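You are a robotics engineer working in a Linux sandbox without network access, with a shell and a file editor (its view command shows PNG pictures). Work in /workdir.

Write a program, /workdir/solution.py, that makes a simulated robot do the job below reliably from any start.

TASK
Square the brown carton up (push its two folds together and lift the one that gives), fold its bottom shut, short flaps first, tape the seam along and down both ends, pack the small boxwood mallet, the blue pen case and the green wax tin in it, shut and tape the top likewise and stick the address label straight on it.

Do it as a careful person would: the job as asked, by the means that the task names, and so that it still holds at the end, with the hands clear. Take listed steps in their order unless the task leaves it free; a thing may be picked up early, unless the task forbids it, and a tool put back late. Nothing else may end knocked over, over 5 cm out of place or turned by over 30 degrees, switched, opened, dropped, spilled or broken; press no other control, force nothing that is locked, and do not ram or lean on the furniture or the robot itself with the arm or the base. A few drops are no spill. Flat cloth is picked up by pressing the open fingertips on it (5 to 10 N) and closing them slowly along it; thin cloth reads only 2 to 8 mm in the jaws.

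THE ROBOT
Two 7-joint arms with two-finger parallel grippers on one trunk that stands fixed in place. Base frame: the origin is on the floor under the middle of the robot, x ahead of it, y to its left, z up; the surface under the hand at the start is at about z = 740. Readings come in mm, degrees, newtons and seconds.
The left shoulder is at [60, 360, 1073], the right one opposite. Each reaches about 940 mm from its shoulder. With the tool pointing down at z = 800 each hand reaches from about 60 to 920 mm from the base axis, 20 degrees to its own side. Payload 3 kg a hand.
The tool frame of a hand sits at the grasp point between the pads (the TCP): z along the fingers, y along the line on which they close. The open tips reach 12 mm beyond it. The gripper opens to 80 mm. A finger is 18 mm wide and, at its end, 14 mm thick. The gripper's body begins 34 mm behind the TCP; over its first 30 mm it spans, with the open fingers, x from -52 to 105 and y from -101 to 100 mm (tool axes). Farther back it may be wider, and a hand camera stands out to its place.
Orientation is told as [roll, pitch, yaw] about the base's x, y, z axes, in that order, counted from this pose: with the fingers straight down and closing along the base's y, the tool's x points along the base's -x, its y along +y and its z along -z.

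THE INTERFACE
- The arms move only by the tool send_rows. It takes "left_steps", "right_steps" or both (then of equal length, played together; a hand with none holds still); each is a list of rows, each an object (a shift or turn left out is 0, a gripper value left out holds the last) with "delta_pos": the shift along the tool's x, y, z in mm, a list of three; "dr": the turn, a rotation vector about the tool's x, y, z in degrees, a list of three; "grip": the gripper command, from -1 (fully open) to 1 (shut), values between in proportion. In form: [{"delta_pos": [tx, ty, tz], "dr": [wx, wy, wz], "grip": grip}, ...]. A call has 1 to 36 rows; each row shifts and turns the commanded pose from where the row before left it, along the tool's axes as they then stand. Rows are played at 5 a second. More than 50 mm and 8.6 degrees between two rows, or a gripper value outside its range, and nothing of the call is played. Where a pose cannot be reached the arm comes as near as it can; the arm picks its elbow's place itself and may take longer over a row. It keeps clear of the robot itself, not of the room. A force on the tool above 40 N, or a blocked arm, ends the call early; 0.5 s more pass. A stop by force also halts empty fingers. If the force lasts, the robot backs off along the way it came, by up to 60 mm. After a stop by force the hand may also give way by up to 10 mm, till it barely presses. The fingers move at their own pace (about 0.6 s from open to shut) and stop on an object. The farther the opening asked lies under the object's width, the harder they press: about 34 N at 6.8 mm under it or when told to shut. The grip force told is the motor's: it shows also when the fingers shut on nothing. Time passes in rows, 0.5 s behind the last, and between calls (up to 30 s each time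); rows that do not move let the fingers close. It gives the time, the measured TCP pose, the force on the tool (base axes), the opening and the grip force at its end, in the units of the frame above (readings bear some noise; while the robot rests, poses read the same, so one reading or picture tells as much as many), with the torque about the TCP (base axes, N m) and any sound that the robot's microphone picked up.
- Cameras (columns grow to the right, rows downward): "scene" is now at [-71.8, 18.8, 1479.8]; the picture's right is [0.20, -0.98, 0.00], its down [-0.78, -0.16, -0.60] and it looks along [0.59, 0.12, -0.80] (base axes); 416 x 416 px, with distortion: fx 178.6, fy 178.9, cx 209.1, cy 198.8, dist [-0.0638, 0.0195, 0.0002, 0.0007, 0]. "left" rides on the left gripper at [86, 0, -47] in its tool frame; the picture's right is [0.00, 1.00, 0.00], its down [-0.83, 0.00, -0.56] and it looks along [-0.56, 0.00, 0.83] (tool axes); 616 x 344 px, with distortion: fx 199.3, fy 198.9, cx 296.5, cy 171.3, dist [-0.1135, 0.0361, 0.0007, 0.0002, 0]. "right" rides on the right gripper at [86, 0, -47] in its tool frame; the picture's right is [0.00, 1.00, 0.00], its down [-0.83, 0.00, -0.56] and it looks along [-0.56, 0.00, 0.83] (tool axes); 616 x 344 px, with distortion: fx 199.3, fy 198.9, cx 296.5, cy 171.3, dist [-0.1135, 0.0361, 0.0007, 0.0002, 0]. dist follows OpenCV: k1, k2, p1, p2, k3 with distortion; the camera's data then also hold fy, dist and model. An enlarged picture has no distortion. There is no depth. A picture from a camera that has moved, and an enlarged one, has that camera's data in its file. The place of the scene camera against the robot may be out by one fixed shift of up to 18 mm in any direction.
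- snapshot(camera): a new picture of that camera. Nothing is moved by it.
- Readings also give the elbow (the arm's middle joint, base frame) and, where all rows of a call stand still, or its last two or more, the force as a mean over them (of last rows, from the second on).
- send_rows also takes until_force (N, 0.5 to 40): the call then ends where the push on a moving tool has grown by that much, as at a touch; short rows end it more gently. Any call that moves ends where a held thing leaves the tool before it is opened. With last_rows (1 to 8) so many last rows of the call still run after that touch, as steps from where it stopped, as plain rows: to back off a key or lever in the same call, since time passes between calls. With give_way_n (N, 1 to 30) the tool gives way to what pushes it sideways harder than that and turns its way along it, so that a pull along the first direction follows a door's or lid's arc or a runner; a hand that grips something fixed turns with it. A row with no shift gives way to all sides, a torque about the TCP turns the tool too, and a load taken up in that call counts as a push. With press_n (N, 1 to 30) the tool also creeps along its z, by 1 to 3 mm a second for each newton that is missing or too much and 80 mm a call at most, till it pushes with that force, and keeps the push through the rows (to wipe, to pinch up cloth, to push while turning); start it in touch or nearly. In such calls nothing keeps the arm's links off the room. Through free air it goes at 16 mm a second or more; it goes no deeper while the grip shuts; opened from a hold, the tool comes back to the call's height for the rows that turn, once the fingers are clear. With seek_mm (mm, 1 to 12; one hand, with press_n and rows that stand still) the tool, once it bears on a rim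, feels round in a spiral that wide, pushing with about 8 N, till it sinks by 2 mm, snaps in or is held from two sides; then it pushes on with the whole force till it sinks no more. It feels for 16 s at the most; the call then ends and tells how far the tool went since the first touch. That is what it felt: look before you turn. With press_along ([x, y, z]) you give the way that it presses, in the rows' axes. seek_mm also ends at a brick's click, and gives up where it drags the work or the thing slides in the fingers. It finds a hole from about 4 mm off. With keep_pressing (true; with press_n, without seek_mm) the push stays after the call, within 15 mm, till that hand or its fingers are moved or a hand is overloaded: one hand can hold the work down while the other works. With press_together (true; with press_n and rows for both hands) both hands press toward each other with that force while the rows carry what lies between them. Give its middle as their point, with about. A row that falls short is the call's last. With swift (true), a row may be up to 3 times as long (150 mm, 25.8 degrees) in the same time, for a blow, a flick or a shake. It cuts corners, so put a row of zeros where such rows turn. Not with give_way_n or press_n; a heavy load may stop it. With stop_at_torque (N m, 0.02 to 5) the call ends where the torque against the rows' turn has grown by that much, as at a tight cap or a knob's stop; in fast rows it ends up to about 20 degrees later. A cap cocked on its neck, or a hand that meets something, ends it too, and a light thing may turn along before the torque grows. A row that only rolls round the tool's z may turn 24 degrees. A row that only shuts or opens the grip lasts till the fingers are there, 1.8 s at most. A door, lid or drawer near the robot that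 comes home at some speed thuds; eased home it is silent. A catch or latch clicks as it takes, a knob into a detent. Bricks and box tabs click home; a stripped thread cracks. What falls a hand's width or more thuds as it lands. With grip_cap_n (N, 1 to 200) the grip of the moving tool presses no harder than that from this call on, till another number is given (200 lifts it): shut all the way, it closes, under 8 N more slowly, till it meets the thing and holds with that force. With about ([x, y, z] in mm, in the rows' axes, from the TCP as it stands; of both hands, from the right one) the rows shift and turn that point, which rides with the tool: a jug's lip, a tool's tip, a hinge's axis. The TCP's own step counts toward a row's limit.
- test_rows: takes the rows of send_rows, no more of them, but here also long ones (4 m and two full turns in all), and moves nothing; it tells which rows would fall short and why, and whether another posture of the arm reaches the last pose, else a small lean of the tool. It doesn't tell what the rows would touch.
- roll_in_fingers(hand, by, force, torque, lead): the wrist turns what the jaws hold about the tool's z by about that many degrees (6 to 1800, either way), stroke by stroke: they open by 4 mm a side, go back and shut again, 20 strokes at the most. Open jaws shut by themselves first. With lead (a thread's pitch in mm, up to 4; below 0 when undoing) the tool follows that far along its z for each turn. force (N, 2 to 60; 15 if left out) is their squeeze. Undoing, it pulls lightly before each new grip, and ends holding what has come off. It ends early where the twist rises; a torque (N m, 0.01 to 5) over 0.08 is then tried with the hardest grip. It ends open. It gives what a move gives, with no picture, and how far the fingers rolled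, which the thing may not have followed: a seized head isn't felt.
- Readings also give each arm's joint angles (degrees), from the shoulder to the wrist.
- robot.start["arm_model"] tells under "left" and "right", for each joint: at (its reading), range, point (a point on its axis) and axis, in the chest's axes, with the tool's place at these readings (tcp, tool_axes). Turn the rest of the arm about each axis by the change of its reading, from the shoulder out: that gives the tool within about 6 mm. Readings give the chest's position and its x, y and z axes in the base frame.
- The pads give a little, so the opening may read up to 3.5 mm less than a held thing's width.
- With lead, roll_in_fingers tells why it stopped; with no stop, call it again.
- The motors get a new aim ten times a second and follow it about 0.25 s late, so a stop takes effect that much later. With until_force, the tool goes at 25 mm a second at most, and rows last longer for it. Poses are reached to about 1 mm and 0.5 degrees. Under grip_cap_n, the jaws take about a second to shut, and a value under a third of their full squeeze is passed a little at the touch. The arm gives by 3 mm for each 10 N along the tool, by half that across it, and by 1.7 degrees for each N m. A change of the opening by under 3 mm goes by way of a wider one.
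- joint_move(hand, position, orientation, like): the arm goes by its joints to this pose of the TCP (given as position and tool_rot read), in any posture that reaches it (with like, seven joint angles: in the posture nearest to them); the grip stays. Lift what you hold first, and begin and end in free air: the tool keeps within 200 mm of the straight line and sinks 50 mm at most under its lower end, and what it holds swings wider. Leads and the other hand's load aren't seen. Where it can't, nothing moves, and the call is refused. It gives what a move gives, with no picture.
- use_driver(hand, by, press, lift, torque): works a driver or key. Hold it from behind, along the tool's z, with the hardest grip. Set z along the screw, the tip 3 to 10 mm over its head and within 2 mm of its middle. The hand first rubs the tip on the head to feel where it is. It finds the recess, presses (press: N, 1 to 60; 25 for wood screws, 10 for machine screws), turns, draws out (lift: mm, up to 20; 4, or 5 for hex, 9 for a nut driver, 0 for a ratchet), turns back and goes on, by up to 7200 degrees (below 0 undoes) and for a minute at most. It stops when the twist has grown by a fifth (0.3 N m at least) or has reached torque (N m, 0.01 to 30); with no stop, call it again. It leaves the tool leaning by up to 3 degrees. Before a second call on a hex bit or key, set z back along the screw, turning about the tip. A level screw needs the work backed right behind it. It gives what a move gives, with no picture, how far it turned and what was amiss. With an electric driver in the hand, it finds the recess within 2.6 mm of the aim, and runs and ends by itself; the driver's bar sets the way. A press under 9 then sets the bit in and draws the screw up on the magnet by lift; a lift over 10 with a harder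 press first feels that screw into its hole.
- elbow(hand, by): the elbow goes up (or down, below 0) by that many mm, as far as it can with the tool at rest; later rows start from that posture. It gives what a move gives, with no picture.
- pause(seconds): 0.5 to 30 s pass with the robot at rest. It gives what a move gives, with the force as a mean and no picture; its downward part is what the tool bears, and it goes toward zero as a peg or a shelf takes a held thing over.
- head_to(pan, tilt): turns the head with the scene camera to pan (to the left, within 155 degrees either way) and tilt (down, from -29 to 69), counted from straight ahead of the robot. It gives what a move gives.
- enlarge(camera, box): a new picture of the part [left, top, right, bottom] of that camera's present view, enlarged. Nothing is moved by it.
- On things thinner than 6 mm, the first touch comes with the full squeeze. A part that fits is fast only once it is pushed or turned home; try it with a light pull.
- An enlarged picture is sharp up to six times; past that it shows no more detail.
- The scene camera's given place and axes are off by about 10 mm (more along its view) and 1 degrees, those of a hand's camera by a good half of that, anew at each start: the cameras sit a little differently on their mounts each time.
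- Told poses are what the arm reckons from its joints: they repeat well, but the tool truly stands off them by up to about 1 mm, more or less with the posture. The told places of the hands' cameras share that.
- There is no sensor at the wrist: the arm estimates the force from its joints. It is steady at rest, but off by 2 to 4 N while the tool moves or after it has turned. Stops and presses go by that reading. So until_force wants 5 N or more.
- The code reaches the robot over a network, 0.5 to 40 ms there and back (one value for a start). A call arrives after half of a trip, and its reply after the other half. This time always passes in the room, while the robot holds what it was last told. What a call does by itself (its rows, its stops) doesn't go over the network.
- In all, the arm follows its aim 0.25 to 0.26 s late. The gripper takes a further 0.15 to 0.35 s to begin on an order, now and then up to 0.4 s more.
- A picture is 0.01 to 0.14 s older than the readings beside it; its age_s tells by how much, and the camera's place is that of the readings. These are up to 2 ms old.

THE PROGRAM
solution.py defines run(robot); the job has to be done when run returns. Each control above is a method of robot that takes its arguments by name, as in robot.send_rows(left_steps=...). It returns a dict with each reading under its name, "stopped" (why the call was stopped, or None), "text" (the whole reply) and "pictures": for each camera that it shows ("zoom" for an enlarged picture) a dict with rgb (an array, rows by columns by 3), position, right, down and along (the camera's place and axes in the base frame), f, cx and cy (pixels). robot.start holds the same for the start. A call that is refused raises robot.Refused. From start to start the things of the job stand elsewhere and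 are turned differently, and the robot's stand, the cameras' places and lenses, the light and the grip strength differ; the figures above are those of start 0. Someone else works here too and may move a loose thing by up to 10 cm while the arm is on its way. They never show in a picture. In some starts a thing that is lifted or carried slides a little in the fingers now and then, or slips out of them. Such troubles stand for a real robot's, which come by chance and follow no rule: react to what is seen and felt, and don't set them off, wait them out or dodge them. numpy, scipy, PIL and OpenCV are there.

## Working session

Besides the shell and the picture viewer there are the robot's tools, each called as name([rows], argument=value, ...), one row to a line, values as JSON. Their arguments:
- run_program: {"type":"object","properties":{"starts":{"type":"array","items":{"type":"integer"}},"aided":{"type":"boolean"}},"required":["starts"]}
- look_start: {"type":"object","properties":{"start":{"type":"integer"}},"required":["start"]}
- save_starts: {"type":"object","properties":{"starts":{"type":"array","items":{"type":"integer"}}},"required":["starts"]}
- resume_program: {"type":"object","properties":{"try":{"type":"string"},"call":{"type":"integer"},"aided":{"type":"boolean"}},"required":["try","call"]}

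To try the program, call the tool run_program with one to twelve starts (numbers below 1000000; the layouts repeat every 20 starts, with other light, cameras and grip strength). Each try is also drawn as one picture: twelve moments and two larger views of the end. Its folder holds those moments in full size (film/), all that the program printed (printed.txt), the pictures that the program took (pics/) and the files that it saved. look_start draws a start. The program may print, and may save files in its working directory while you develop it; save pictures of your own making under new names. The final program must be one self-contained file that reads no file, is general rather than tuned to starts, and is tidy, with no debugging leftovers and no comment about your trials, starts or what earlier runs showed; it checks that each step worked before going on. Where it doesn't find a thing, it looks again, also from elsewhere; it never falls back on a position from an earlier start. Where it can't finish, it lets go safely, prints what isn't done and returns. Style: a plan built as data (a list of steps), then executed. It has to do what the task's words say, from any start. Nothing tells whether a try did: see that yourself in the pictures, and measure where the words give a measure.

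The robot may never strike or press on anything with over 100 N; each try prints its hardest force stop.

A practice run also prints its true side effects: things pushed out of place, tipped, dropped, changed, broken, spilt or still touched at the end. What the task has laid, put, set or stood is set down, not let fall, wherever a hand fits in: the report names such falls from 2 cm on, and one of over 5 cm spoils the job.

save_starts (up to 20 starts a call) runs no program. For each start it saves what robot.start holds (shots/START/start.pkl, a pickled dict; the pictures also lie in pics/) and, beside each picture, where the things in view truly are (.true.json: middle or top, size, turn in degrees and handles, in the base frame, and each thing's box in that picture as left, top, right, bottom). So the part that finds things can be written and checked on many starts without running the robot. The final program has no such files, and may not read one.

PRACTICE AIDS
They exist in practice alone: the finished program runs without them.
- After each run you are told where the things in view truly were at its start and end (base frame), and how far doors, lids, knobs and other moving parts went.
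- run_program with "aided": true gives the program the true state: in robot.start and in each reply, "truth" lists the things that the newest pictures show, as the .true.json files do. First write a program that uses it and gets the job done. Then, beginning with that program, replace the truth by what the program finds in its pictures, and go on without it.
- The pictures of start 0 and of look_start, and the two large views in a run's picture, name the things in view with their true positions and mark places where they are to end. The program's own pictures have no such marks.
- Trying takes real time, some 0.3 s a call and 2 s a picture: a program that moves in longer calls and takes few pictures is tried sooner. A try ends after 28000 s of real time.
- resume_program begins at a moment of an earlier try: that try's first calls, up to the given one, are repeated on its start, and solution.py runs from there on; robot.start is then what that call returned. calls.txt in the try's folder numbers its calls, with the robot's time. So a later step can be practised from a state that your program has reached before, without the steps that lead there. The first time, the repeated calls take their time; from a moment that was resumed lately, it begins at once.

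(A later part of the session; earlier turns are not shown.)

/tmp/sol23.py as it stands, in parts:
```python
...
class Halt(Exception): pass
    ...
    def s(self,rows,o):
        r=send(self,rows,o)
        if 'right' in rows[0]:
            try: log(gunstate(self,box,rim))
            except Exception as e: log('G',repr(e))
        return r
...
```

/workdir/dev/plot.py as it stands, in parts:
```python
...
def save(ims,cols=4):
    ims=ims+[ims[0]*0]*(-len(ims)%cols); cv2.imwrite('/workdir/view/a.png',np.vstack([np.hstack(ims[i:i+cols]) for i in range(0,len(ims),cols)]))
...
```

```bash
cd /workdir; cat > dev/ends.py <<'E'
import sys,glob
from PIL import Image,ImageDraw
run=sys.argv[1]; k=int(sys.argv[2]) if len(sys.argv)>2 else -1
ds=sorted(glob.glob(f'runs/{run}_start*'))
W=400
sheet=Image.new('RGB',(W*4,W*((len(ds)+3)//4)))
for i,d in enumerate(ds):
    p=sorted(glob.glob(d+'/pics/*_zoom.png'),key=lambda s:int(s.split('/')[-1].split('_')[0]))[k]
    im=Image.open(p).convert('RGB'); im.thumbnail((W,W))
    ImageDraw.Draw(im).text((4,4),d[5:]+' '+p.split('/')[-1],fill=(255,255,0))
    sheet.paste(im,(W*(i%4),W*(i//4)))
sheet.save('/tmp/ends.png')
E
python3 dev/ends.py 096; sed -n 1,400p src/g_job.py
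```

```text
# ---------------------------------------------------------------- the job

def carton_look(rim, long_angle, short_angle):
    """The standing carton with its upper flaps folded inward by those angles."""
    def flap(out, half, across, height, angle):
        return np.array([half * out + height * Z + way * np.cross(Z, out) + reach * (Z * cos(angle) - out * sin(angle))
                         for way in (-across, across) for reach in (0, FLAP)])

    parts = [cuboid((-124, 124), (-89, 89), (0, rim + 1.5))]
    for side in (1, -1):
        parts += [flap(side * Y, 88, 120, rim, long_angle), flap(side * X, 123, 85, rim - SHORT_DROP, short_angle)]
    return Look("taped card", 180, (0, 0, rim), [part + 2.5 * X for part in parts])   # the near edges are rounded off


def tube_look(angle):
    return Look("taped card", 180, tube_corners(angle).mean(axis=0), [tube_corners(angle)])


# How far the long and the short flaps on top stand folded inward.
OPEN, SPREAD, SHORTS_IN, FOLDED, TAPED = STATES = (0, 0), (-50, 0), (-50, 66), (45, 87), (90, 90)


def share_of(fit):
    return fit[1]


def end_strip(end, rim):
    return lattice((124 * end,) * 2, (-6, 6), (rim - 30, rim - 8), 4)


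def tape_at(view, box, strip):
    """Whether a strip of points on the carton shows redder than the card beside it."""
    redness = view.hue[..., 0] - view.hue[..., 1]
    on, *beside = (np.median(sample(redness, view.pixels(box.at(strip + y * Y)))) for y in (0, -55, 55))
    log('  tape %.2f' % (on - np.mean(beside)))  # DEV
    return on - np.mean(beside) > 0.2


def gun_fits(view):
    """Fits of the gun on either side and on edge; on edge, its roller has to show high up, in the colour of tape."""
    for look in (LOOKS["gun"], OVERTURNED_GUN, GUN_ON_EDGE):
        for place in view.candidates(look)[:2]:
            for guess in (place, place.moved(2 * look.middle[0], 2 * look.middle[1], 180)):
                gun, share = view.fit(look, guess)
                if look is GUN_ON_EDGE:
                    head = on_edge(lattice((10, ROLLER[0]), (-45, -45), (22, 36)))
                    share *= sample(view.mask("taped card"), view.pixels(gun.at(head))).mean()
                yield gun, share, look


class Table:
    """What is known of the things on the table, and how they are looked for."""

    def __init__(self, arms):
        self.arms, self.wary = arms, True
        park(arms)
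        self.eye = Eye(arms)
        self.eyes = {"scene": self.eye, **{hand: HandEye(arms, hand) for hand in HANDS}}
        calibrate(arms, self.eye)
        park(arms)
        self.view = self.eye.overview()
        self.things = {**survey(self.view, LOOKS, {}), "table": table_corner(self.view)}
        self.eye.ignored = [self.things["table"].at(cuboid((0,), (0, -1200), (-12, -50)))]   # its edge is as brown as card
        self.box = self.state = None

    def sighting(self, place, look, camera="scene"):
        return Sighting(place, look, self.wary and self.eyes[camera])

    def locate(self, name, camera="scene"):
        place, share = self.eye.follow(LOOKS[name], self.things[name]) if name in self.things else (None, 0)
        if share < 0.6:
            place, share = self.search(name)
        if share < 0.83 and name in ITEMS:
            place, share = max((place, share), self.look_from_above(name, place), key=share_of)
        seen(self.arms, name, place, share, self.things.get(name, place))  # DEV
        self.things[name] = place
        return self.sighting(place, LOOKS[name], camera)

    def search(self, name):
        for view in self.views():
            for place in survey(view, [name], without(self.things, name)).values():
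                closer, share = self.eye.follow(LOOKS[name], place)
                return (closer, share) if share > 0.6 and np.linalg.norm(closer.p - place.p) < 30 else (place, 0.6)
        raise Failed(f"the {name} is nowhere to be seen")

    def look_from_above(self, name, place):
        """Fits a partly hidden item in a view of the left hand's camera."""
        over = Pose(vec(place.x, min(place.y, 375), TABLE + 300), tool_axes(-X), 80)
        hover(self.arms, 300, left=over)
        fit = self.eyes["left"].look().find(LOOKS[name], place)
        log('  above', name, fit[0], diff(fit[0], places(T(self.arms)).get(name, place)), '%.2f' % fit[1])  # DEV
        park(self.arms, ["left"])
        return fit

    def views(self):
        park(self.arms)
        yield self.eye.overview()
        for x, y in ((480, 300), (680, 250)):
            hover(self.arms, 350, **{hand: Pose(vec(x, SIDE[hand] * y, TABLE + 350), tool_axes(-X, 10), 80) for hand in HANDS})
            views = [self.eyes[hand].look() for hand in HANDS]
            park(self.arms)
            yield from views

    def moved_things(self):
        """Looks over the table and returns the names of the things that show elsewhere than before."""
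        view, moved = self.eye.overview(), []
        for name, old in without(self.things, "table", "leaflet", "flat carton").items():
            place, share = view.fit(LOOKS[name], old)
            if share < 0.6:
                place = survey(view, [name], without(self.things, name)).get(name, old)
            if np.linalg.norm(place.p - old.p) > 12:
                place, share = self.eye.follow(LOOKS[name], place)
                log('  review', name, place, diff(place, old), '%.2f' % share)  # DEV
                if share > 0.7 and np.linalg.norm(place.p - old.p) > 12:
                    self.things[name] = place
                    moved.append(name)
        return moved

    def find_stray_gun(self):
        """The Place of the gun's roll, which shows as blue amid tape, and the gun itself if it is made out."""
        for view in self.views():
            hubs = np.prod([cv2.GaussianBlur(view.mask(colour), (0, 0), view.f[0] / 45) for colour in ("blue", "blue", "tape")], axis=0)
            roll = view.point(vec(*np.unravel_index(hubs.argmax(), hubs.shape)[::-1]), 55)
            log('  roll', I(roll), '%.4f' % hubs.max())  # DEV
            if hubs.max() > 0.0005:
                view = self.eye.look(roll, 200)
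                gun, share, look = max(gun_fits(view), key=share_of, default=(None, 0, None))
                log('  stray', *[f'{p} {s:.2f} {l.middle[1]:.0f}' for p, s, l in gun_fits(view) if s > 0.4])  # DEV
                return (Place(*gun.at(36 * X)[:2]), self.sighting(gun, look, "right")) if share > 0.68 else (Place(*roll[:2]), None)
        raise Failed("the gun is nowhere to be seen")

    def fit_carton(self, looks, guess):
        """Fits each of the looks, a dict, near guess; looks farther round if none fits there."""
        def near(place):
            self.view = self.eye.look(place.at(np.vstack([part for look in looks.values() for part in look.parts])), 50)
            return {key: self.view.find(look, place) for key, look in looks.items()}

        fits = near(guess)
        place, share = max(fits.values(), key=share_of)
        if share < 0.6 or apart(place, guess) > 35:
            view = self.eye.look(guess.at(STANDING + 150 * Z), 220)
            fits = near(max((view.find(look, guess.moved(yaw=yaw)) for look in looks.values() for yaw in range(-40, 41, 20)),
                            key=share_of)[0])
        return fits

    def find_tube(self, guess):
        """The lying carton, the angle of its short walls and the share of its outline that is seen."""
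        fits = self.fit_carton({angle: tube_look(angle) for angle in (15, 40, 65, 90)}, guess)
        (x, y, yaw, angle), share = max((self.view.fit_outline("taped card", lambda v: [Place(*v[:3]).at(tube_corners(v[3]))],
                                                               (place.x, place.y, place.yaw, angle))
                                         for angle, (place, _) in fits.items()), key=share_of)
        log('  tube', Place(x, y, yaw), round(angle), round(share, 2))  # DEV
        return self.sighting(Place(x, y, yaw), tube_look(angle)), angle, share

    def find_box(self, rim, *states):
        """Finds the standing carton; its upper flaps have to be in one of the states."""
        fits = self.fit_carton({state: carton_look(rim, *state) for state in STATES}, self.box)
        self.state = max(states, key=lambda state: share_of(fits[state]))
        box, share = fits[self.state]
        log('  states', *['%.2f' % f[1] for f in fits.values()], self.state, '%.2f' % (share - max(f[1] for f in fits.values())))  # DEV
        seen(self.arms, 'box', box, share, self.box)  # DEV
        if share < max(0.45, self.wary * max(map(share_of, fits.values())) - 0.12):
            raise Failed("the carton does not look as it should")
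        self.box = self.sighting(box, carton_look(rim, *self.state))
        return self.box

    def shows_tape(self, rim):
        """Whether the last view of the carton shows tape all along the seam and down the near end."""
        strips = [lattice((x, x + 50), (-6, 6), (rim + 2,) * 2, 4) for x in (-115, -55, 5, 65)]
        return all(tape_at(self.view, self.box, strip) for strip in (*strips, end_strip(-1, rim)))

    def shows_whole_tape(self, rim):
        """As shows_tape, with a look of the right hand's camera at the far end."""
        if not self.shows_tape(rim):
            return False
        beyond = self.box(Pose(vec(150, 45, rim + 110), tool_axes(rot(Z, -35) @ X), 80))
        hover(self.arms, 300, right=beyond)
        self.arms.go("right", beyond, dwell=2)
        view = self.eyes["right"].look()
        park(self.arms)
        return tape_at(view, self.box, end_strip(1, rim))

    def shows_inside(self, name):
        """Whether the left hand's camera sees the item in the open carton."""
        areas = []
        for x in (-40, 40):
            hover(self.arms, 260, left=self.box(Pose(vec(x, -20, 260), tool_axes(Y, -20), 80)))
            view = self.eyes["left"].look()
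            points = self.box.at(lattice((-110, 110), (-75, 75), (40, 40), 4))
            areas.append(220 * 150 * sample(view.mask(LOOKS[name].colour), view.pixels(points)).mean())
        park(self.arms, ["left"])
        log('  inside', name, I(areas))  # DEV
        return max(areas) > 400


class Job:
    """The steps of the work. Each begins by looking, so that it can be tried again after trouble."""

    def __init__(self, robot):
        self.arms = Arms(robot)
        self.table = self.spots = self.gun_home = self.last_hold = None

    def look_around(self):
        self.table = Table(self.arms)
        for name in LOOKS:
            self.table.locate(name)
        self.gun_home = self.table.things["gun"]

    def make_room(self):
        self.spots = choose_spots(self.arms, self.table.things)
        log('  spots', *self.spots[:3])  # DEV
        self.make_ready(ITEMS)

    def make_ready(self, names):
        """Shifts the named items till each is out of the carton's way and can be taken."""
        for _ in range(2 * len(names)):
            places = {name: self.table.locate(name, "left") for name in names}
            shift = first_shift(self.arms, names, self.table.things, self.spots)
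            if not shift:
                break
            name, skill, self.last_hold, goal = shift
            log('  shift', name, skill.__name__, places[name], goal)  # DEV
            skill(self.arms, name, places[name], self.last_hold, goal)
            self.table.things[name] = goal
            park(self.arms, ["left"])

    def keep_room(self):
        """Clears away what has come into the carton's way."""
        if "gun" not in self.table.things:
            self.return_gun()
        for name in self.table.moved_things():
            in_the_way = clearance(self.spots.needed, {name: self.table.things[name]}) < 8
            if name in ITEMS and in_the_way:
                self.make_ready([name])
            elif name == "gun" and (in_the_way or apart(self.table.things[name], self.gun_home) > 110):
                self.return_gun()

    def return_gun(self):
        """Brings the gun home from where it has fallen or been put."""
        things = {**without(self.table.things, "gun"), "shut carton": self.spots.work}
        for _ in range(7):
            roll, gun = self.table.find_stray_gun()
            if gun and gun.look is LOOKS["gun"] and apart(gun, self.gun_home) < 40:
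                self.table.things["gun"] = gun
                return
            skill, *arguments = plan_return(self.arms, roll, gun, things, self.gun_home)
            log('  return', skill.__name__, *[a for a in arguments if isinstance(a, Place)])  # DEV
            skill(self.arms, *arguments)
        raise Failed("the gun cannot be brought back")

    def slide_carton(self):
        """Brings the flat carton to where there is room to open it."""
        for _ in range(3):
            flat = self.table.locate("flat carton")
            if apart(flat, self.spots.flat) < 10:
                return flat
            slide_flat(self.arms, flat, best_way(FLAT, flat, self.spots.flat, without(self.table.things, "flat carton")))
            self.table.things["flat carton"] = self.spots.flat
            park(self.arms)
        return self.table.locate("flat carton")

    def square_up(self):
        lying = self.spots.lying
        tube, angle, *_ = (self.slide_carton(), FLAT_ANGLE) if "flat carton" in self.table.things else self.table.find_tube(lying)
        if angle < SQUARE_ENOUGH:
            angle = open_flat(self.arms, tube, angle, lying)
            self.table.things.pop("flat carton", None)
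            overbend(self.arms, lying, angle)
            park(self.arms)
            if self.table.find_tube(lying)[1] < SQUARE_ENOUGH:
                raise Failed("the carton does not stay square")

    def stand_carton_up(self):
        table, work = self.table, self.spots.work
        lying, angle, share = table.find_tube(self.spots.lying)
        if table.box is None or share > share_of(table.fit_carton({OPEN: carton_look(RIM_UPSIDE_DOWN, *OPEN)}, work)[OPEN]):
            table.box = work
            stand_up(self.arms, lying, angle, best_way(STANDING, stood_up(lying), work, table.things))
            park(self.arms)
        table.find_box(RIM_UPSIDE_DOWN, OPEN)
        self.spots = self.spots._replace(needed=self.spots.packing)

    def box_at_work(self, rim, *states):
        """Finds the standing carton, and brings it back if it has been moved."""
        table, work = self.table, self.spots.work
        if apart(table.find_box(rim, *states), work) > 25 and table.wary:
            move_box(self.arms, table.box, rim, table.state in (SPREAD, SHORTS_IN), best_way(STANDING, table.box, work, table.things))
            table.box = work
            park(self.arms)
            table.find_box(rim, *states)
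        return table.box

    def spread(self, rim):
        spread_long_flaps(self.arms, self.table.find_box(rim, OPEN, SPREAD), rim)
        park(self.arms)
        self.table.find_box(rim, SPREAD)

    def fold_shorts(self, rim):
        fold_short_flaps(self.arms, self.box_at_work(rim, SPREAD, SHORTS_IN), rim)
        park(self.arms)
        self.table.find_box(rim, SHORTS_IN)

    def fold_longs(self, rim):
        box = self.box_at_work(rim, SHORTS_IN, FOLDED)
        if self.table.state != FOLDED:
            fold_long_flaps(self.arms, box, rim)
            park(self.arms)
            self.table.find_box(rim, FOLDED)

    def tape(self, rim):
        table, box = self.table, self.box_at_work(rim, FOLDED, TAPED)
        if not table.shows_whole_tape(rim):
            gun = table.locate("gun", "right")
            del table.things["gun"]
            tape_seam(self.arms, box, rim, gun, self.gun_home)
            table.things["gun"] = self.gun_home
            park(self.arms)
            table.find_box(rim, TAPED)
            if not table.shows_whole_tape(rim):
                raise Failed("the tape does not run along the whole seam and down both ends")

    def turn_upright(self):
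        box = self.box_at_work(RIM_UPSIDE_DOWN, TAPED)
        if self.table.shows_tape(RIM_UPSIDE_DOWN):
            turn_over(self.arms, box, self.spots.work)
            self.table.box = self.spots.work
            park(self.arms)
        self.table.find_box(RIM_UPRIGHT, OPEN)
        if self.table.shows_tape(RIM_UPSIDE_DOWN):
            raise Failed("the carton is still upside down")

    def bring_to_box(self, state, action):
        """Does action(box) with what the left hand holds; after trouble, draws back and looks again."""
        aside = self.arms.aim["left"].p
        try:
            action(self.table.box)
        except Failed as trouble:
            if "left" not in self.arms.holding:
                raise
            print(f"Looking again, as {trouble}")
            now = self.arms.aim["left"]
            self.arms.go("left", [Pose(vec(x, y, TABLE + 260), now.R) for x, y, _ in (now.p, aside)], step=25)
            action(self.table.find_box(RIM_UPRIGHT, state))
        park(self.arms, ["left"])

    def pack(self, name):
        def hold_with(room):
            return best_hold(self.arms, name, {**table.things, "open carton": box}, room)

        table, box = self.table, self.box_at_work(RIM_UPRIGHT, SPREAD)
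        if name not in table.things and table.shows_inside(name):
            print(f"The {name} slipped out of the fingers into the carton.")
            return
        place = table.locate(name, "left")
        if not hold_with(2):
            self.make_ready([name])
            place = table.locate(name, "left")
        self.last_hold = hold_with(-5)
        if not self.last_hold:
            raise Failed(f"there is no room to take the {name}")
        take(self.arms, name, place, self.last_hold, place)
        del table.things[name]
        self.arms.go("left", way_in(self.arms, self.last_hold.with_gap(0))[::-1], step=25)
        place.confirm_held(self.last_hold, self.arms.pose("left"))
        self.bring_to_box(SPREAD, lambda box: lay_in(self.arms, name, box))
        if not table.shows_inside(name):
            raise Failed(f"the {name} does not show in the carton")

    def label(self):
        box = self.box_at_work(RIM_UPRIGHT, TAPED)
        if not self.label_place():
            self.last_hold = None
            grasp = take_label(self.arms, self.table.locate("feeder"), box)
            self.bring_to_box(TAPED, lambda box: lay_label(self.arms, box, grasp))
        press_label(self.arms, self.table.box)
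        park(self.arms)
        self.table.find_box(RIM_UPRIGHT, TAPED)
        place = self.label_place()
        if not place or abs(wrap(place.yaw - self.table.box.yaw, 180)) > 6:
            raise Failed("the label does not lie straight on the carton")

    def label_place(self):
        """Where the last view of the carton shows the label on it, or None."""
        wanted = self.table.box.moved(LABEL_END - LABEL_LENGTH / 2, LABEL_SIDE)
        place, share = self.table.view.fit(STUCK_LABEL, wanted)
        log('  label', diff(place, wanted), '%.2f' % share)  # DEV
        return place if share > 0.55 else None

    def let_go(self):
        """After trouble: puts back what the left hand holds, opens both hands and takes them away."""
        arms = self.arms
        with suppress(Failed, arms.robot.Refused):
            if "left" in arms.holding and self.last_hold:
                put_back(arms, self.last_hold)
        with suppress(Failed, arms.robot.Refused):
            arms.try_move(*(arms.aim[hand].with_gap(min(80, arms.gap(hand) + 20)) for hand in HANDS), dwell=3)
            arms.try_move(*(pose.plus(25 * Z - 25 * pose.R[:, 2]) for pose in arms.aim.values()), step=8)
            park(arms)
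```

View /tmp/ends.png

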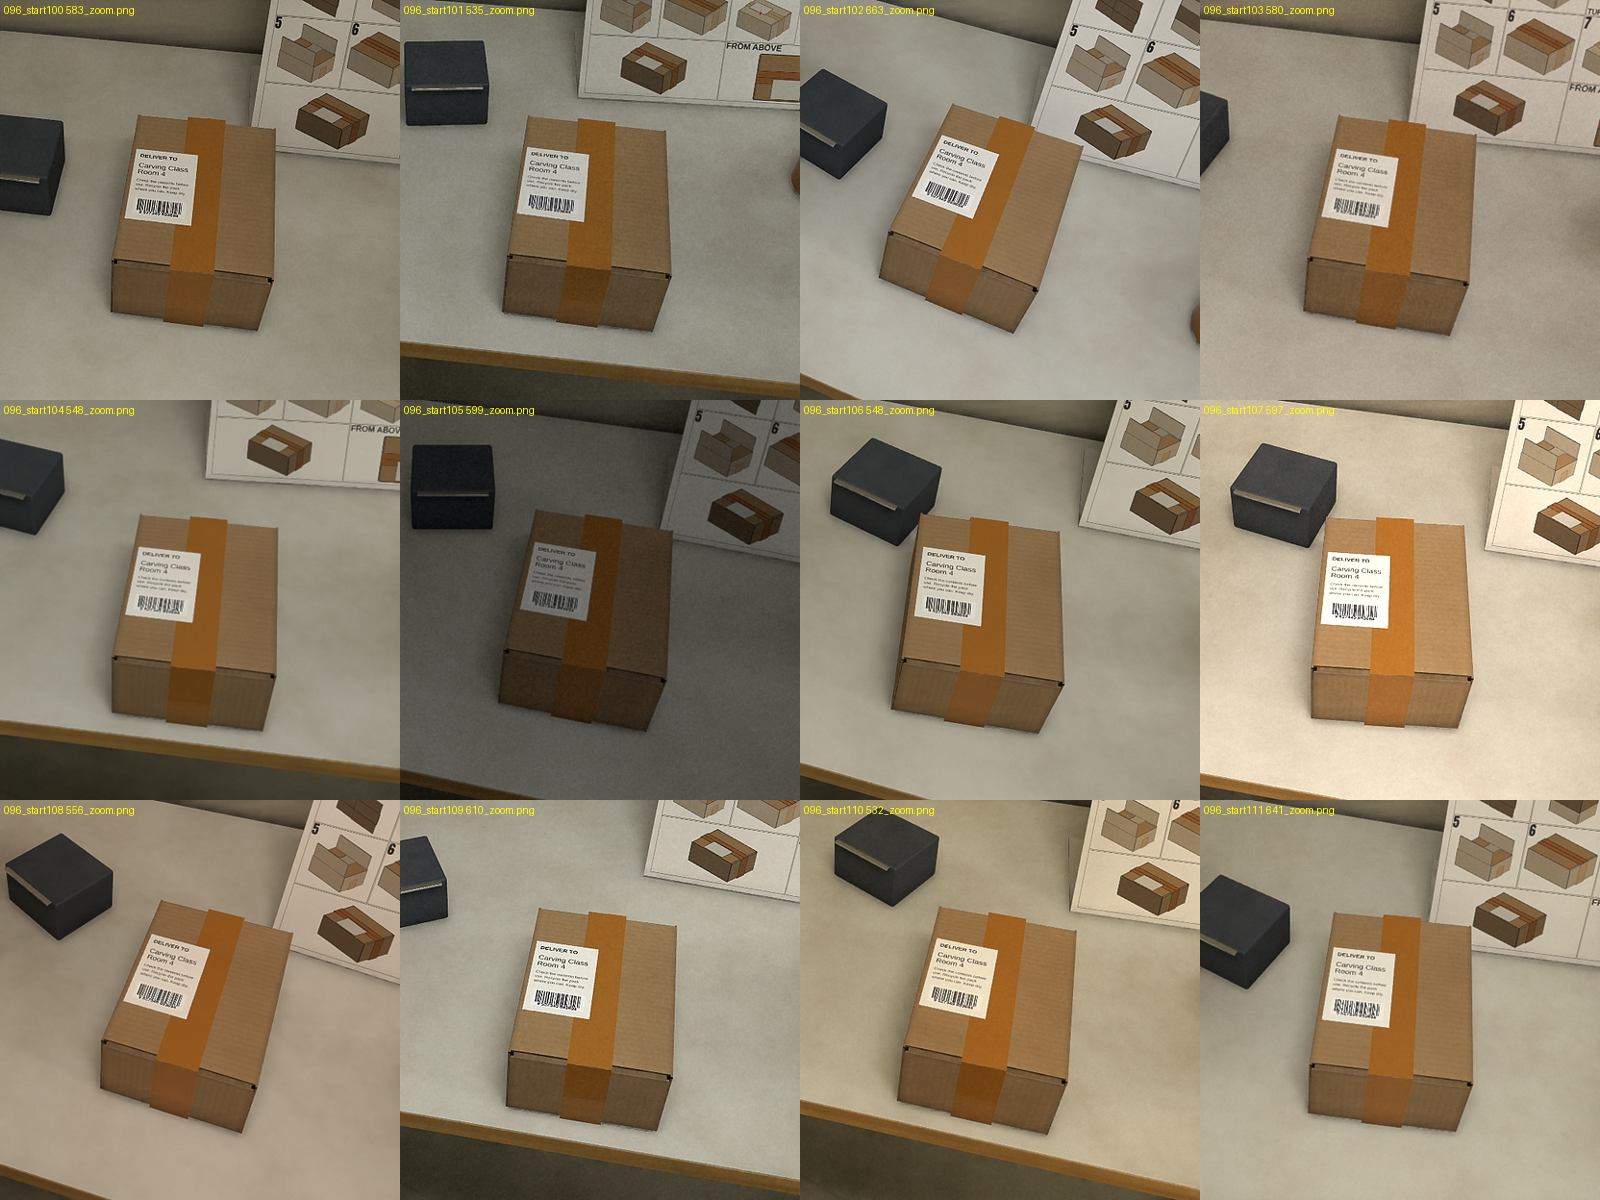

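```bash
cd /workdir; for d in runs/096_start*; do echo $d $(ls $d/pics | grep right.png | tr '\n' ' '); done; grep -n "snapshot" runs/096_start100/calls.txt | head -20; sed -n 1,5p runs/096_start100/calls.txt | cut -c1-250
```

```text
runs/096_start100 000_right.png 004_right.png 215_right.png 220_right.png 225_right.png 269_right.png 462_right.png 467_right.png 471_right.png 540_right.png
runs/096_start101 000_right.png 004_right.png 196_right.png 202_right.png 206_right.png 251_right.png 440_right.png 445_right.png 449_right.png 493_right.png
runs/096_start102 000_right.png 004_right.png 222_right.png 227_right.png 232_right.png 303_right.png 499_right.png 504_right.png 517_right.png 544_right.png 549_right.png 553_right.png 621_right.png
runs/096_start103 000_right.png 004_right.png 246_right.png 251_right.png 256_right.png 298_right.png 487_right.png 492_right.png 497_right.png 539_right.png
runs/096_start104 000_right.png 005_right.png 213_right.png 219_right.png 223_right.png 267_right.png 455_right.png 460_right.png 465_right.png 506_right.png
runs/096_start105 000_right.png 004_right.png 195_right.png 201_right.png 205_right.png 279_right.png 481_right.png 486_right.png 490_right.png 558_right.png
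runs/096_start106 000_right.png 004_right.png 211_right.png 216_right.png 221_right.png 266_right.png 453_right.png 458_right.png 462_right.png 505_right.png
runs/096_start107 000_right.png 005_right.png 213_right.png 219_right.png 223_right.png 294_right.png 479_right.png 484_right.png 488_right.png 556_right.png
runs/096_start108 000_right.png 004_right.png 215_right.png 220_right.png 225_right.png 269_right.png 463_right.png 469_right.png 473_right.png 516_right.png
runs/096_start109 000_right.png 004_right.png 230_right.png 235_right.png 240_right.png 282_right.png 470_right.png 475_right.png 480_right.png 549_right.png
runs/096_start110 000_right.png 004_right.png 196_right.png 202_right.png 206_right.png 249_right.png 439_right.png 444_right.png 448_right.png 490_right.png
runs/096_start111 000_right.png 004_right.png 222_right.png 227_right.png 232_right.png 300_right.png 489_right.png 494_right.png 520_right.png 525_right.png 529_right.png 600_right.png
2:2 2.5 s snapshot
3:3 2.6 s snapshot
4:4 2.7 s snapshot
32:32 50.8 s snapshot
183:183 373.2 s snapshot
188:188 380.8 s snapshot
192:192 392.6 s snapshot
233:233 474.0 s snapshot
269:269 547.4 s snapshot
274:274 556.5 s snapshot
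291:291 584.1 s snapshot
293:293 585.2 s snapshot
304:304 598.6 s snapshot
309:309 607.4 s snapshot
324:324 633.2 s snapshot
326:326 634.2 s snapshot
337:337 646.7 s snapshot
342:342 655.8 s snapshot
358:358 682.5 s snapshot
360:360 684.2 s snapshot
1 2.5 s send_rows
2 2.5 s snapshot
3 2.6 s snapshot
4 2.7 s snapshot
5 4.9 s send_rows
```

```bash
cd /workdir; cat src/c2_square.py; sed -n 400,470p src/g_job.py
```

```text
# ---------------------------------------------------------------- squaring the carton up

# The flat carton's Place: its middle, x away from the bottom flaps. The right fold is the one that gives.
LEFT_FOLD, LONG_WALL, SHORT_WALL, TUBE = 205.0, 240.0, 170.0, 272.0
FLAT_ANGLE, CARRY_ANGLE, SQUARE_ENOUGH, OVERBEND = 2.2, 38.0, 81.0, 135.0


def tube_corners(angle):
    """The corners of the lying carton with its short walls raised by angle."""
    lower = cuboid((-TUBE / 2, TUBE / 2 + 3), (LEFT_FOLD + 2, LEFT_FOLD - LONG_WALL - 2), (0,))
    return np.vstack([lower, lower + vec(0, -SHORT_WALL * cos(angle), SHORT_WALL * sin(angle) + CARD)])


def at_left_fold(angle, off=0.0):
    """The left hand backs off as the wall comes up, to keep its body clear of it."""
    up = np.interp(angle, [56, 72], [0, 32])
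    back = max(0, *(43 - (height + up) * cos(angle) / sin(angle) for height in (56, 94)))
    beside = np.interp(angle, [12, 30, 45, 60, 85, 94], [6, 9, 10, 14, 11, 10])
    return Pose(vec(0, LEFT_FOLD + beside + back + off, 15.3 + up), tool_axes(Y), 60)


def at_right_fold(angle, off=0.0):
    """The right fingers lift their fold, which then nests between them and the palm to be pushed over.

    They lean away while they slide down, or the step above the pads would catch on the fold; then they lean in,
    so that the palm bears on the upper wall and not just on its edge.
    """
    fold = vec(0, LEFT_FOLD - LONG_WALL - SHORT_WALL * cos(angle), 2 + SHORT_WALL * sin(angle))
    tilt = rot(X, -np.interp(angle, [72, 84, 88.5, 92, 94, 110], [0, -12, -13, 0, 20, 25]))
    normal = rot(X, 90 - angle) @ -Y if angle > 80 else tilt @ -Y
    beside = np.interp(angle, [12, 30], [-3, 2]) + off - min(normal @ tilt @ vec(0, 9, z) for z in (-12, 34))
    palm = min((tilt @ vec(0, y, z))[2] for y, z in ((10, 34), (20, 35), (52, 44)))
    z = np.interp(angle, [8, 20, 84, 91, 94, 105, 122], [41.5, 40.5, 40, 7, 4.5, 4.5, 1.7]) + (off if angle > 80 else 0) - palm
    y = (beside - normal[2] * z) / normal[1] + np.interp(angle, [97, 135], [0, 10])
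    return Pose(fold + vec(0, y, z), tilt @ tool_axes(-Y), 60)


def at_fold(hand, angle, off=0.0):
    return (at_left_fold if hand == "left" else at_right_fold)(angle, off)


def slide_flat(arms, flat, way):
    """Presses the fingertips of both hands on the flat carton and leads it through the Places of way."""
    def on(hand, place, height):
        R = rot(Y, forward) @ tool_axes(SIDE[hand] * Y, 14)
        return place.moved(yaw=-(way[0].yaw + way[-1].yaw) / 2)(Pose(vec(0, SIDE[hand] * 95, 14 + 0.45 * forward + height), R, 30))

    forward = np.interp(min(flat.x, way[-1].x), [360, 480], [18, 0])   # keeps the wrists bent close to the trunk
    hover(arms, 160, **{hand: on(hand, flat, 0) for hand in HANDS})
    arms.move(*(on(hand, flat, 40) for hand in HANDS))
    flat.confirm()
    heights = {hand: 9 + feel(arms, hand, on(hand, flat, 9), 4) for hand in HANDS}
    arms.move(*([on(hand, place, heights[hand]) for place in way] for hand in HANDS), step=10)
    arms.move(*(on(hand, way[-1], 100) for hand in HANDS))


def squeeze(arms, place):
    """How hard the hands push toward each other across place."""
    return (arms.force("left") - arms.force("right")) @ place.R[:, 1] / 2


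def open_flat(arms, flat, angle, lying):
    """Pushes the folds together, lifts the right one from angle and carries the half-open carton to lying."""
    hover(arms, 110 + SHORT_WALL * sin(angle), **{hand: flat(at_fold(hand, angle, 12)) for hand in HANDS})
    both(arms, flat, lambda hand: [at_fold(hand, angle, 12).plus(20 * Z)], step=25)
    flat.confirm()
    both(arms, flat, lambda hand: [at_fold(hand, angle, 12)], step=7, dwell=3)
    free, press = squeeze(arms, flat), 0.0
    angles = sweep(angle + 2.4, max(angle + 4, CARRY_ANGLE), 1.5)
    both(arms, flat, lambda hand: [at_fold(hand, angle), at_fold(hand, angles[0])], step=2, dwell=2)
    while angle < 6 and press < 15 and squeeze(arms, flat) - free < 24:
        press += 1.5
        both(arms, flat, lambda hand: [at_fold(hand, angles[0], -press)], dwell=2)

    def lifting(hand):
        return [at_fold(hand, a, np.interp(a, [6, 14], [-press, 0])) for a in angles]

    both(arms, flat, lifting, dwell=2)
    if squeeze(arms, flat) - free > 14:
        both(arms, flat, lambda hand: lifting(hand)[::-1] + [at_fold(hand, angle), at_fold(hand, angle, 12)])
        raise Failed("the carton tips up instead of opening")
    arms.move(*([flat.toward(lying, share)(at_fold(hand, angles[-1])) for share in sweep(0, 1, 0.2)] for hand in HANDS), step=8)
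    return angles[-1]


def overbend(arms, lying, angle):
    """Raises the walls from angle to well past square, so that they spring back to square."""
    free, down = arms.force("right")[2], 0.0
    both(arms, lying, lambda hand: [at_fold(hand, a) for a in (*sweep(angle, 82, 3), *sweep(84, 94, 0.7))], turn=4, dwell=2)
    while down < 8 and arms.force("right")[2] - free < 10:   # pins the carton to the table
        down += 1
        arms.go("right", lying(at_right_fold(94)).plus(-down * Z), dwell=2)
    arms.go("left", [lying(at_left_fold(94, off)).plus(up * Z) for off, up in ((6, 0), (10, 60), (60, 160), (160, 220))])
    arms.go("right", [lying(at_right_fold(a)).plus(-np.interp(a, [105, 122], [down, 0]) * Z)
                      for a in sweep(95, OVERBEND, 1.5)], dwell=2)
    arms.wait(22)
    arms.go("right", [lying(at_right_fold(a, np.interp(a, [100, 135], [7, 0]))) for a in sweep(133, 94, 3)])
    arms.go("right", [lying(at_right_fold(94, 7).plus(vec(0, y, z))) for y, z in ((-20, 5), (-40, 10), (-50, 80))], step=15)


def stood_up(lying):
    return lying.moved(21, LEFT_FOLD - LONG_WALL / 2, 90)


def stand_up(arms, lying, angle, way):
    """Hooks the upper bottom flap, tips the carton on its far end and carries it through the Places of way."""
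    height = SHORT_WALL * sin(angle) + 2

    def at(tip, under=0.0, gap=None):
        R = rot(Y, max(tip, 45) - 90) @ tool_axes(-Y)
        flap = vec(TUBE / 2, LEFT_FOLD - LONG_WALL / 2 - SHORT_WALL * cos(angle), 0) + rot(Y, tip) @ vec(10 - TUBE, 0, height)
        drawn_back = vec(np.interp(tip, [45, 90], [0, -202]), 0, np.interp(tip, [45, 55], [0, 10]))
        return lying(Pose(flap + drawn_back - under * R[:, 1], R, gap))

    before = at(0, 40, 80).plus(vec(-30, 0, -15))
    hover(arms, 260, right=before.plus(-20 * X))
    arms.go("right", before.plus(vec(-20, 0, 20)))
    lying.confirm()
    arms.go("right", [before, before.plus(25 * X)], step=12)
    arms.go("right", [at(a, np.interp(a, [10, 45], [40, 6]), np.interp(a, [10, 45], [80, 12])) for a in sweep(0, 45, 3)])
    arms.go("right", at(45, 0, 0), dwell=3)
    arms.go("right", [at(a) for a in sweep(48, 90, 3)])
    arms.go("right", [box(Pose(vec(0, -SHORT_WALL / 2, TUBE), tool_axes(-X))) for box in way], step=12, turn=5)
    arms.shift("right", -7 * Z, step=3)
    arms.grip("right", 30)
    arms.shift("right", 60 * Z)
            park(arms)


PLAN = [
    ("find the things", Job.look_around),
    ("make room", Job.make_room),
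    ("square the carton up", Job.square_up),
    ("stand the carton on its top", Job.stand_carton_up),
    ("spread the long bottom flaps", Job.spread, RIM_UPSIDE_DOWN),
    ("fold the short bottom flaps", Job.fold_shorts, RIM_UPSIDE_DOWN),
    ("fold the long bottom flaps", Job.fold_longs, RIM_UPSIDE_DOWN),
    ("tape the bottom", Job.tape, RIM_UPSIDE_DOWN),
    ("turn the carton upright", Job.turn_upright),
    ("spread the long top flaps", Job.spread, RIM_UPRIGHT),
    *((f"pack the {name}", Job.pack, name) for name in ITEMS),
    ("fold the short top flaps", Job.fold_shorts, RIM_UPRIGHT),
    ("fold the long top flaps", Job.fold_longs, RIM_UPRIGHT),
    ("tape the top", Job.tape, RIM_UPRIGHT),
    ("stick the label on", Job.label),
]


def attempt(job, title, step, arguments):
    """Tries a step up to six times; the last time, doubts from the pictures do not stop it."""
    for tries_left in reversed(range(6)):
        try:
            if job.spots:
                job.table.wary = tries_left > 0
            if job.spots and job.table.wary:
                job.keep_room()
            step(job, *arguments)
            return True
        except (Failed, job.arms.robot.Refused) as trouble:
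            failed(job, title, trouble)  # DEV
            print(f"Trouble in '{title}': {trouble}")
            job.let_go()
    return False


def run(robot):
    job = Job(robot)
    for number, (title, step, *arguments) in enumerate(PLAN):
        log('==', title)  # DEV
        if not attempt(job, title, step, arguments):
            print("Not done: " + "; ".join(title for title, *_ in PLAN[number:]))
            return
```

```bash
cd /workdir; cat > dev/far.py <<'E'
import sys,glob
from PIL import Image,ImageDraw
run=sys.argv[1]
ds=sorted(glob.glob(f'runs/{run}_start*'))
W,H=400,224
sheet=Image.new('RGB',(W*4,H*((len(ds)+1)//2)))
num=lambda s:int(s.split('/')[-1].split('_')[0])
for i,d in enumerate(ds):
    ps=sorted(glob.glob(d+'/pics/*_right.png'),key=num)[2:]
    k=max(range(len(ps)-1),key=lambda j:num(ps[j+1])-num(ps[j]))
    for j,p in enumerate((ps[k],ps[-1])):
        im=Image.open(p).convert('RGB'); im.thumbnail((W,H))
        ImageDraw.Draw(im).text((4,4),d[5:]+(' bottom',' top')[j],fill=(255,255,0))
        n=2*i+j
        sheet.paste(im,(W*(n%4),H*(n//4)))
sheet.save('/tmp/far.png')
E
python3 dev/far.py 096; grep -n -i "stop" runs/096_start100/calls.txt | head; grep -n -i "stop" runs/096_start101/calls.txt | head -5; grep -n -i "stop" runs/096_start111/calls.txt | head -30
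```

```text
(no output)
```

View /tmp/far.png

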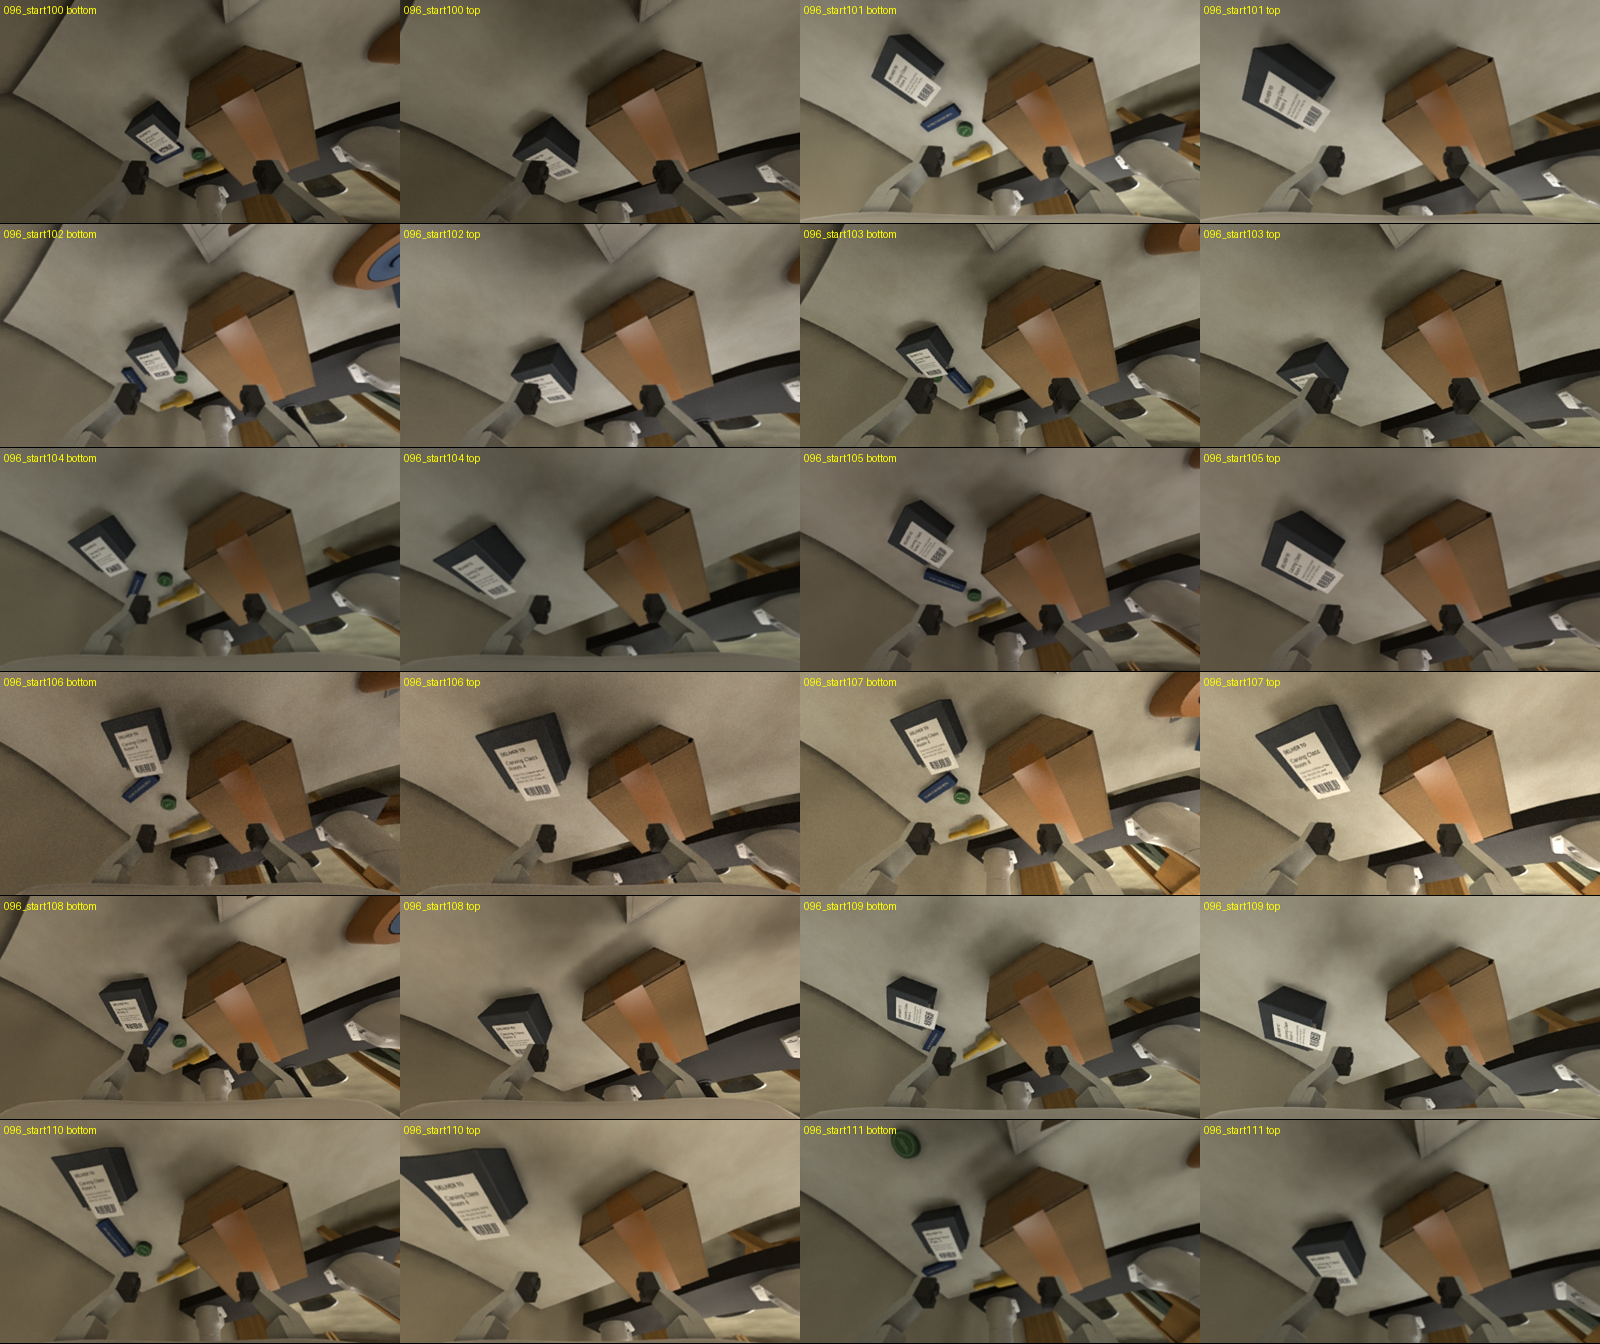

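```bash
cd /workdir; md5sum solution.py dev/clean_12.py
```

```text
1fb3f9239aecb8ce3433316b1b8fc9a1  solution.py
1fb3f9239aecb8ce3433316b1b8fc9a1  dev/clean_12.py
```

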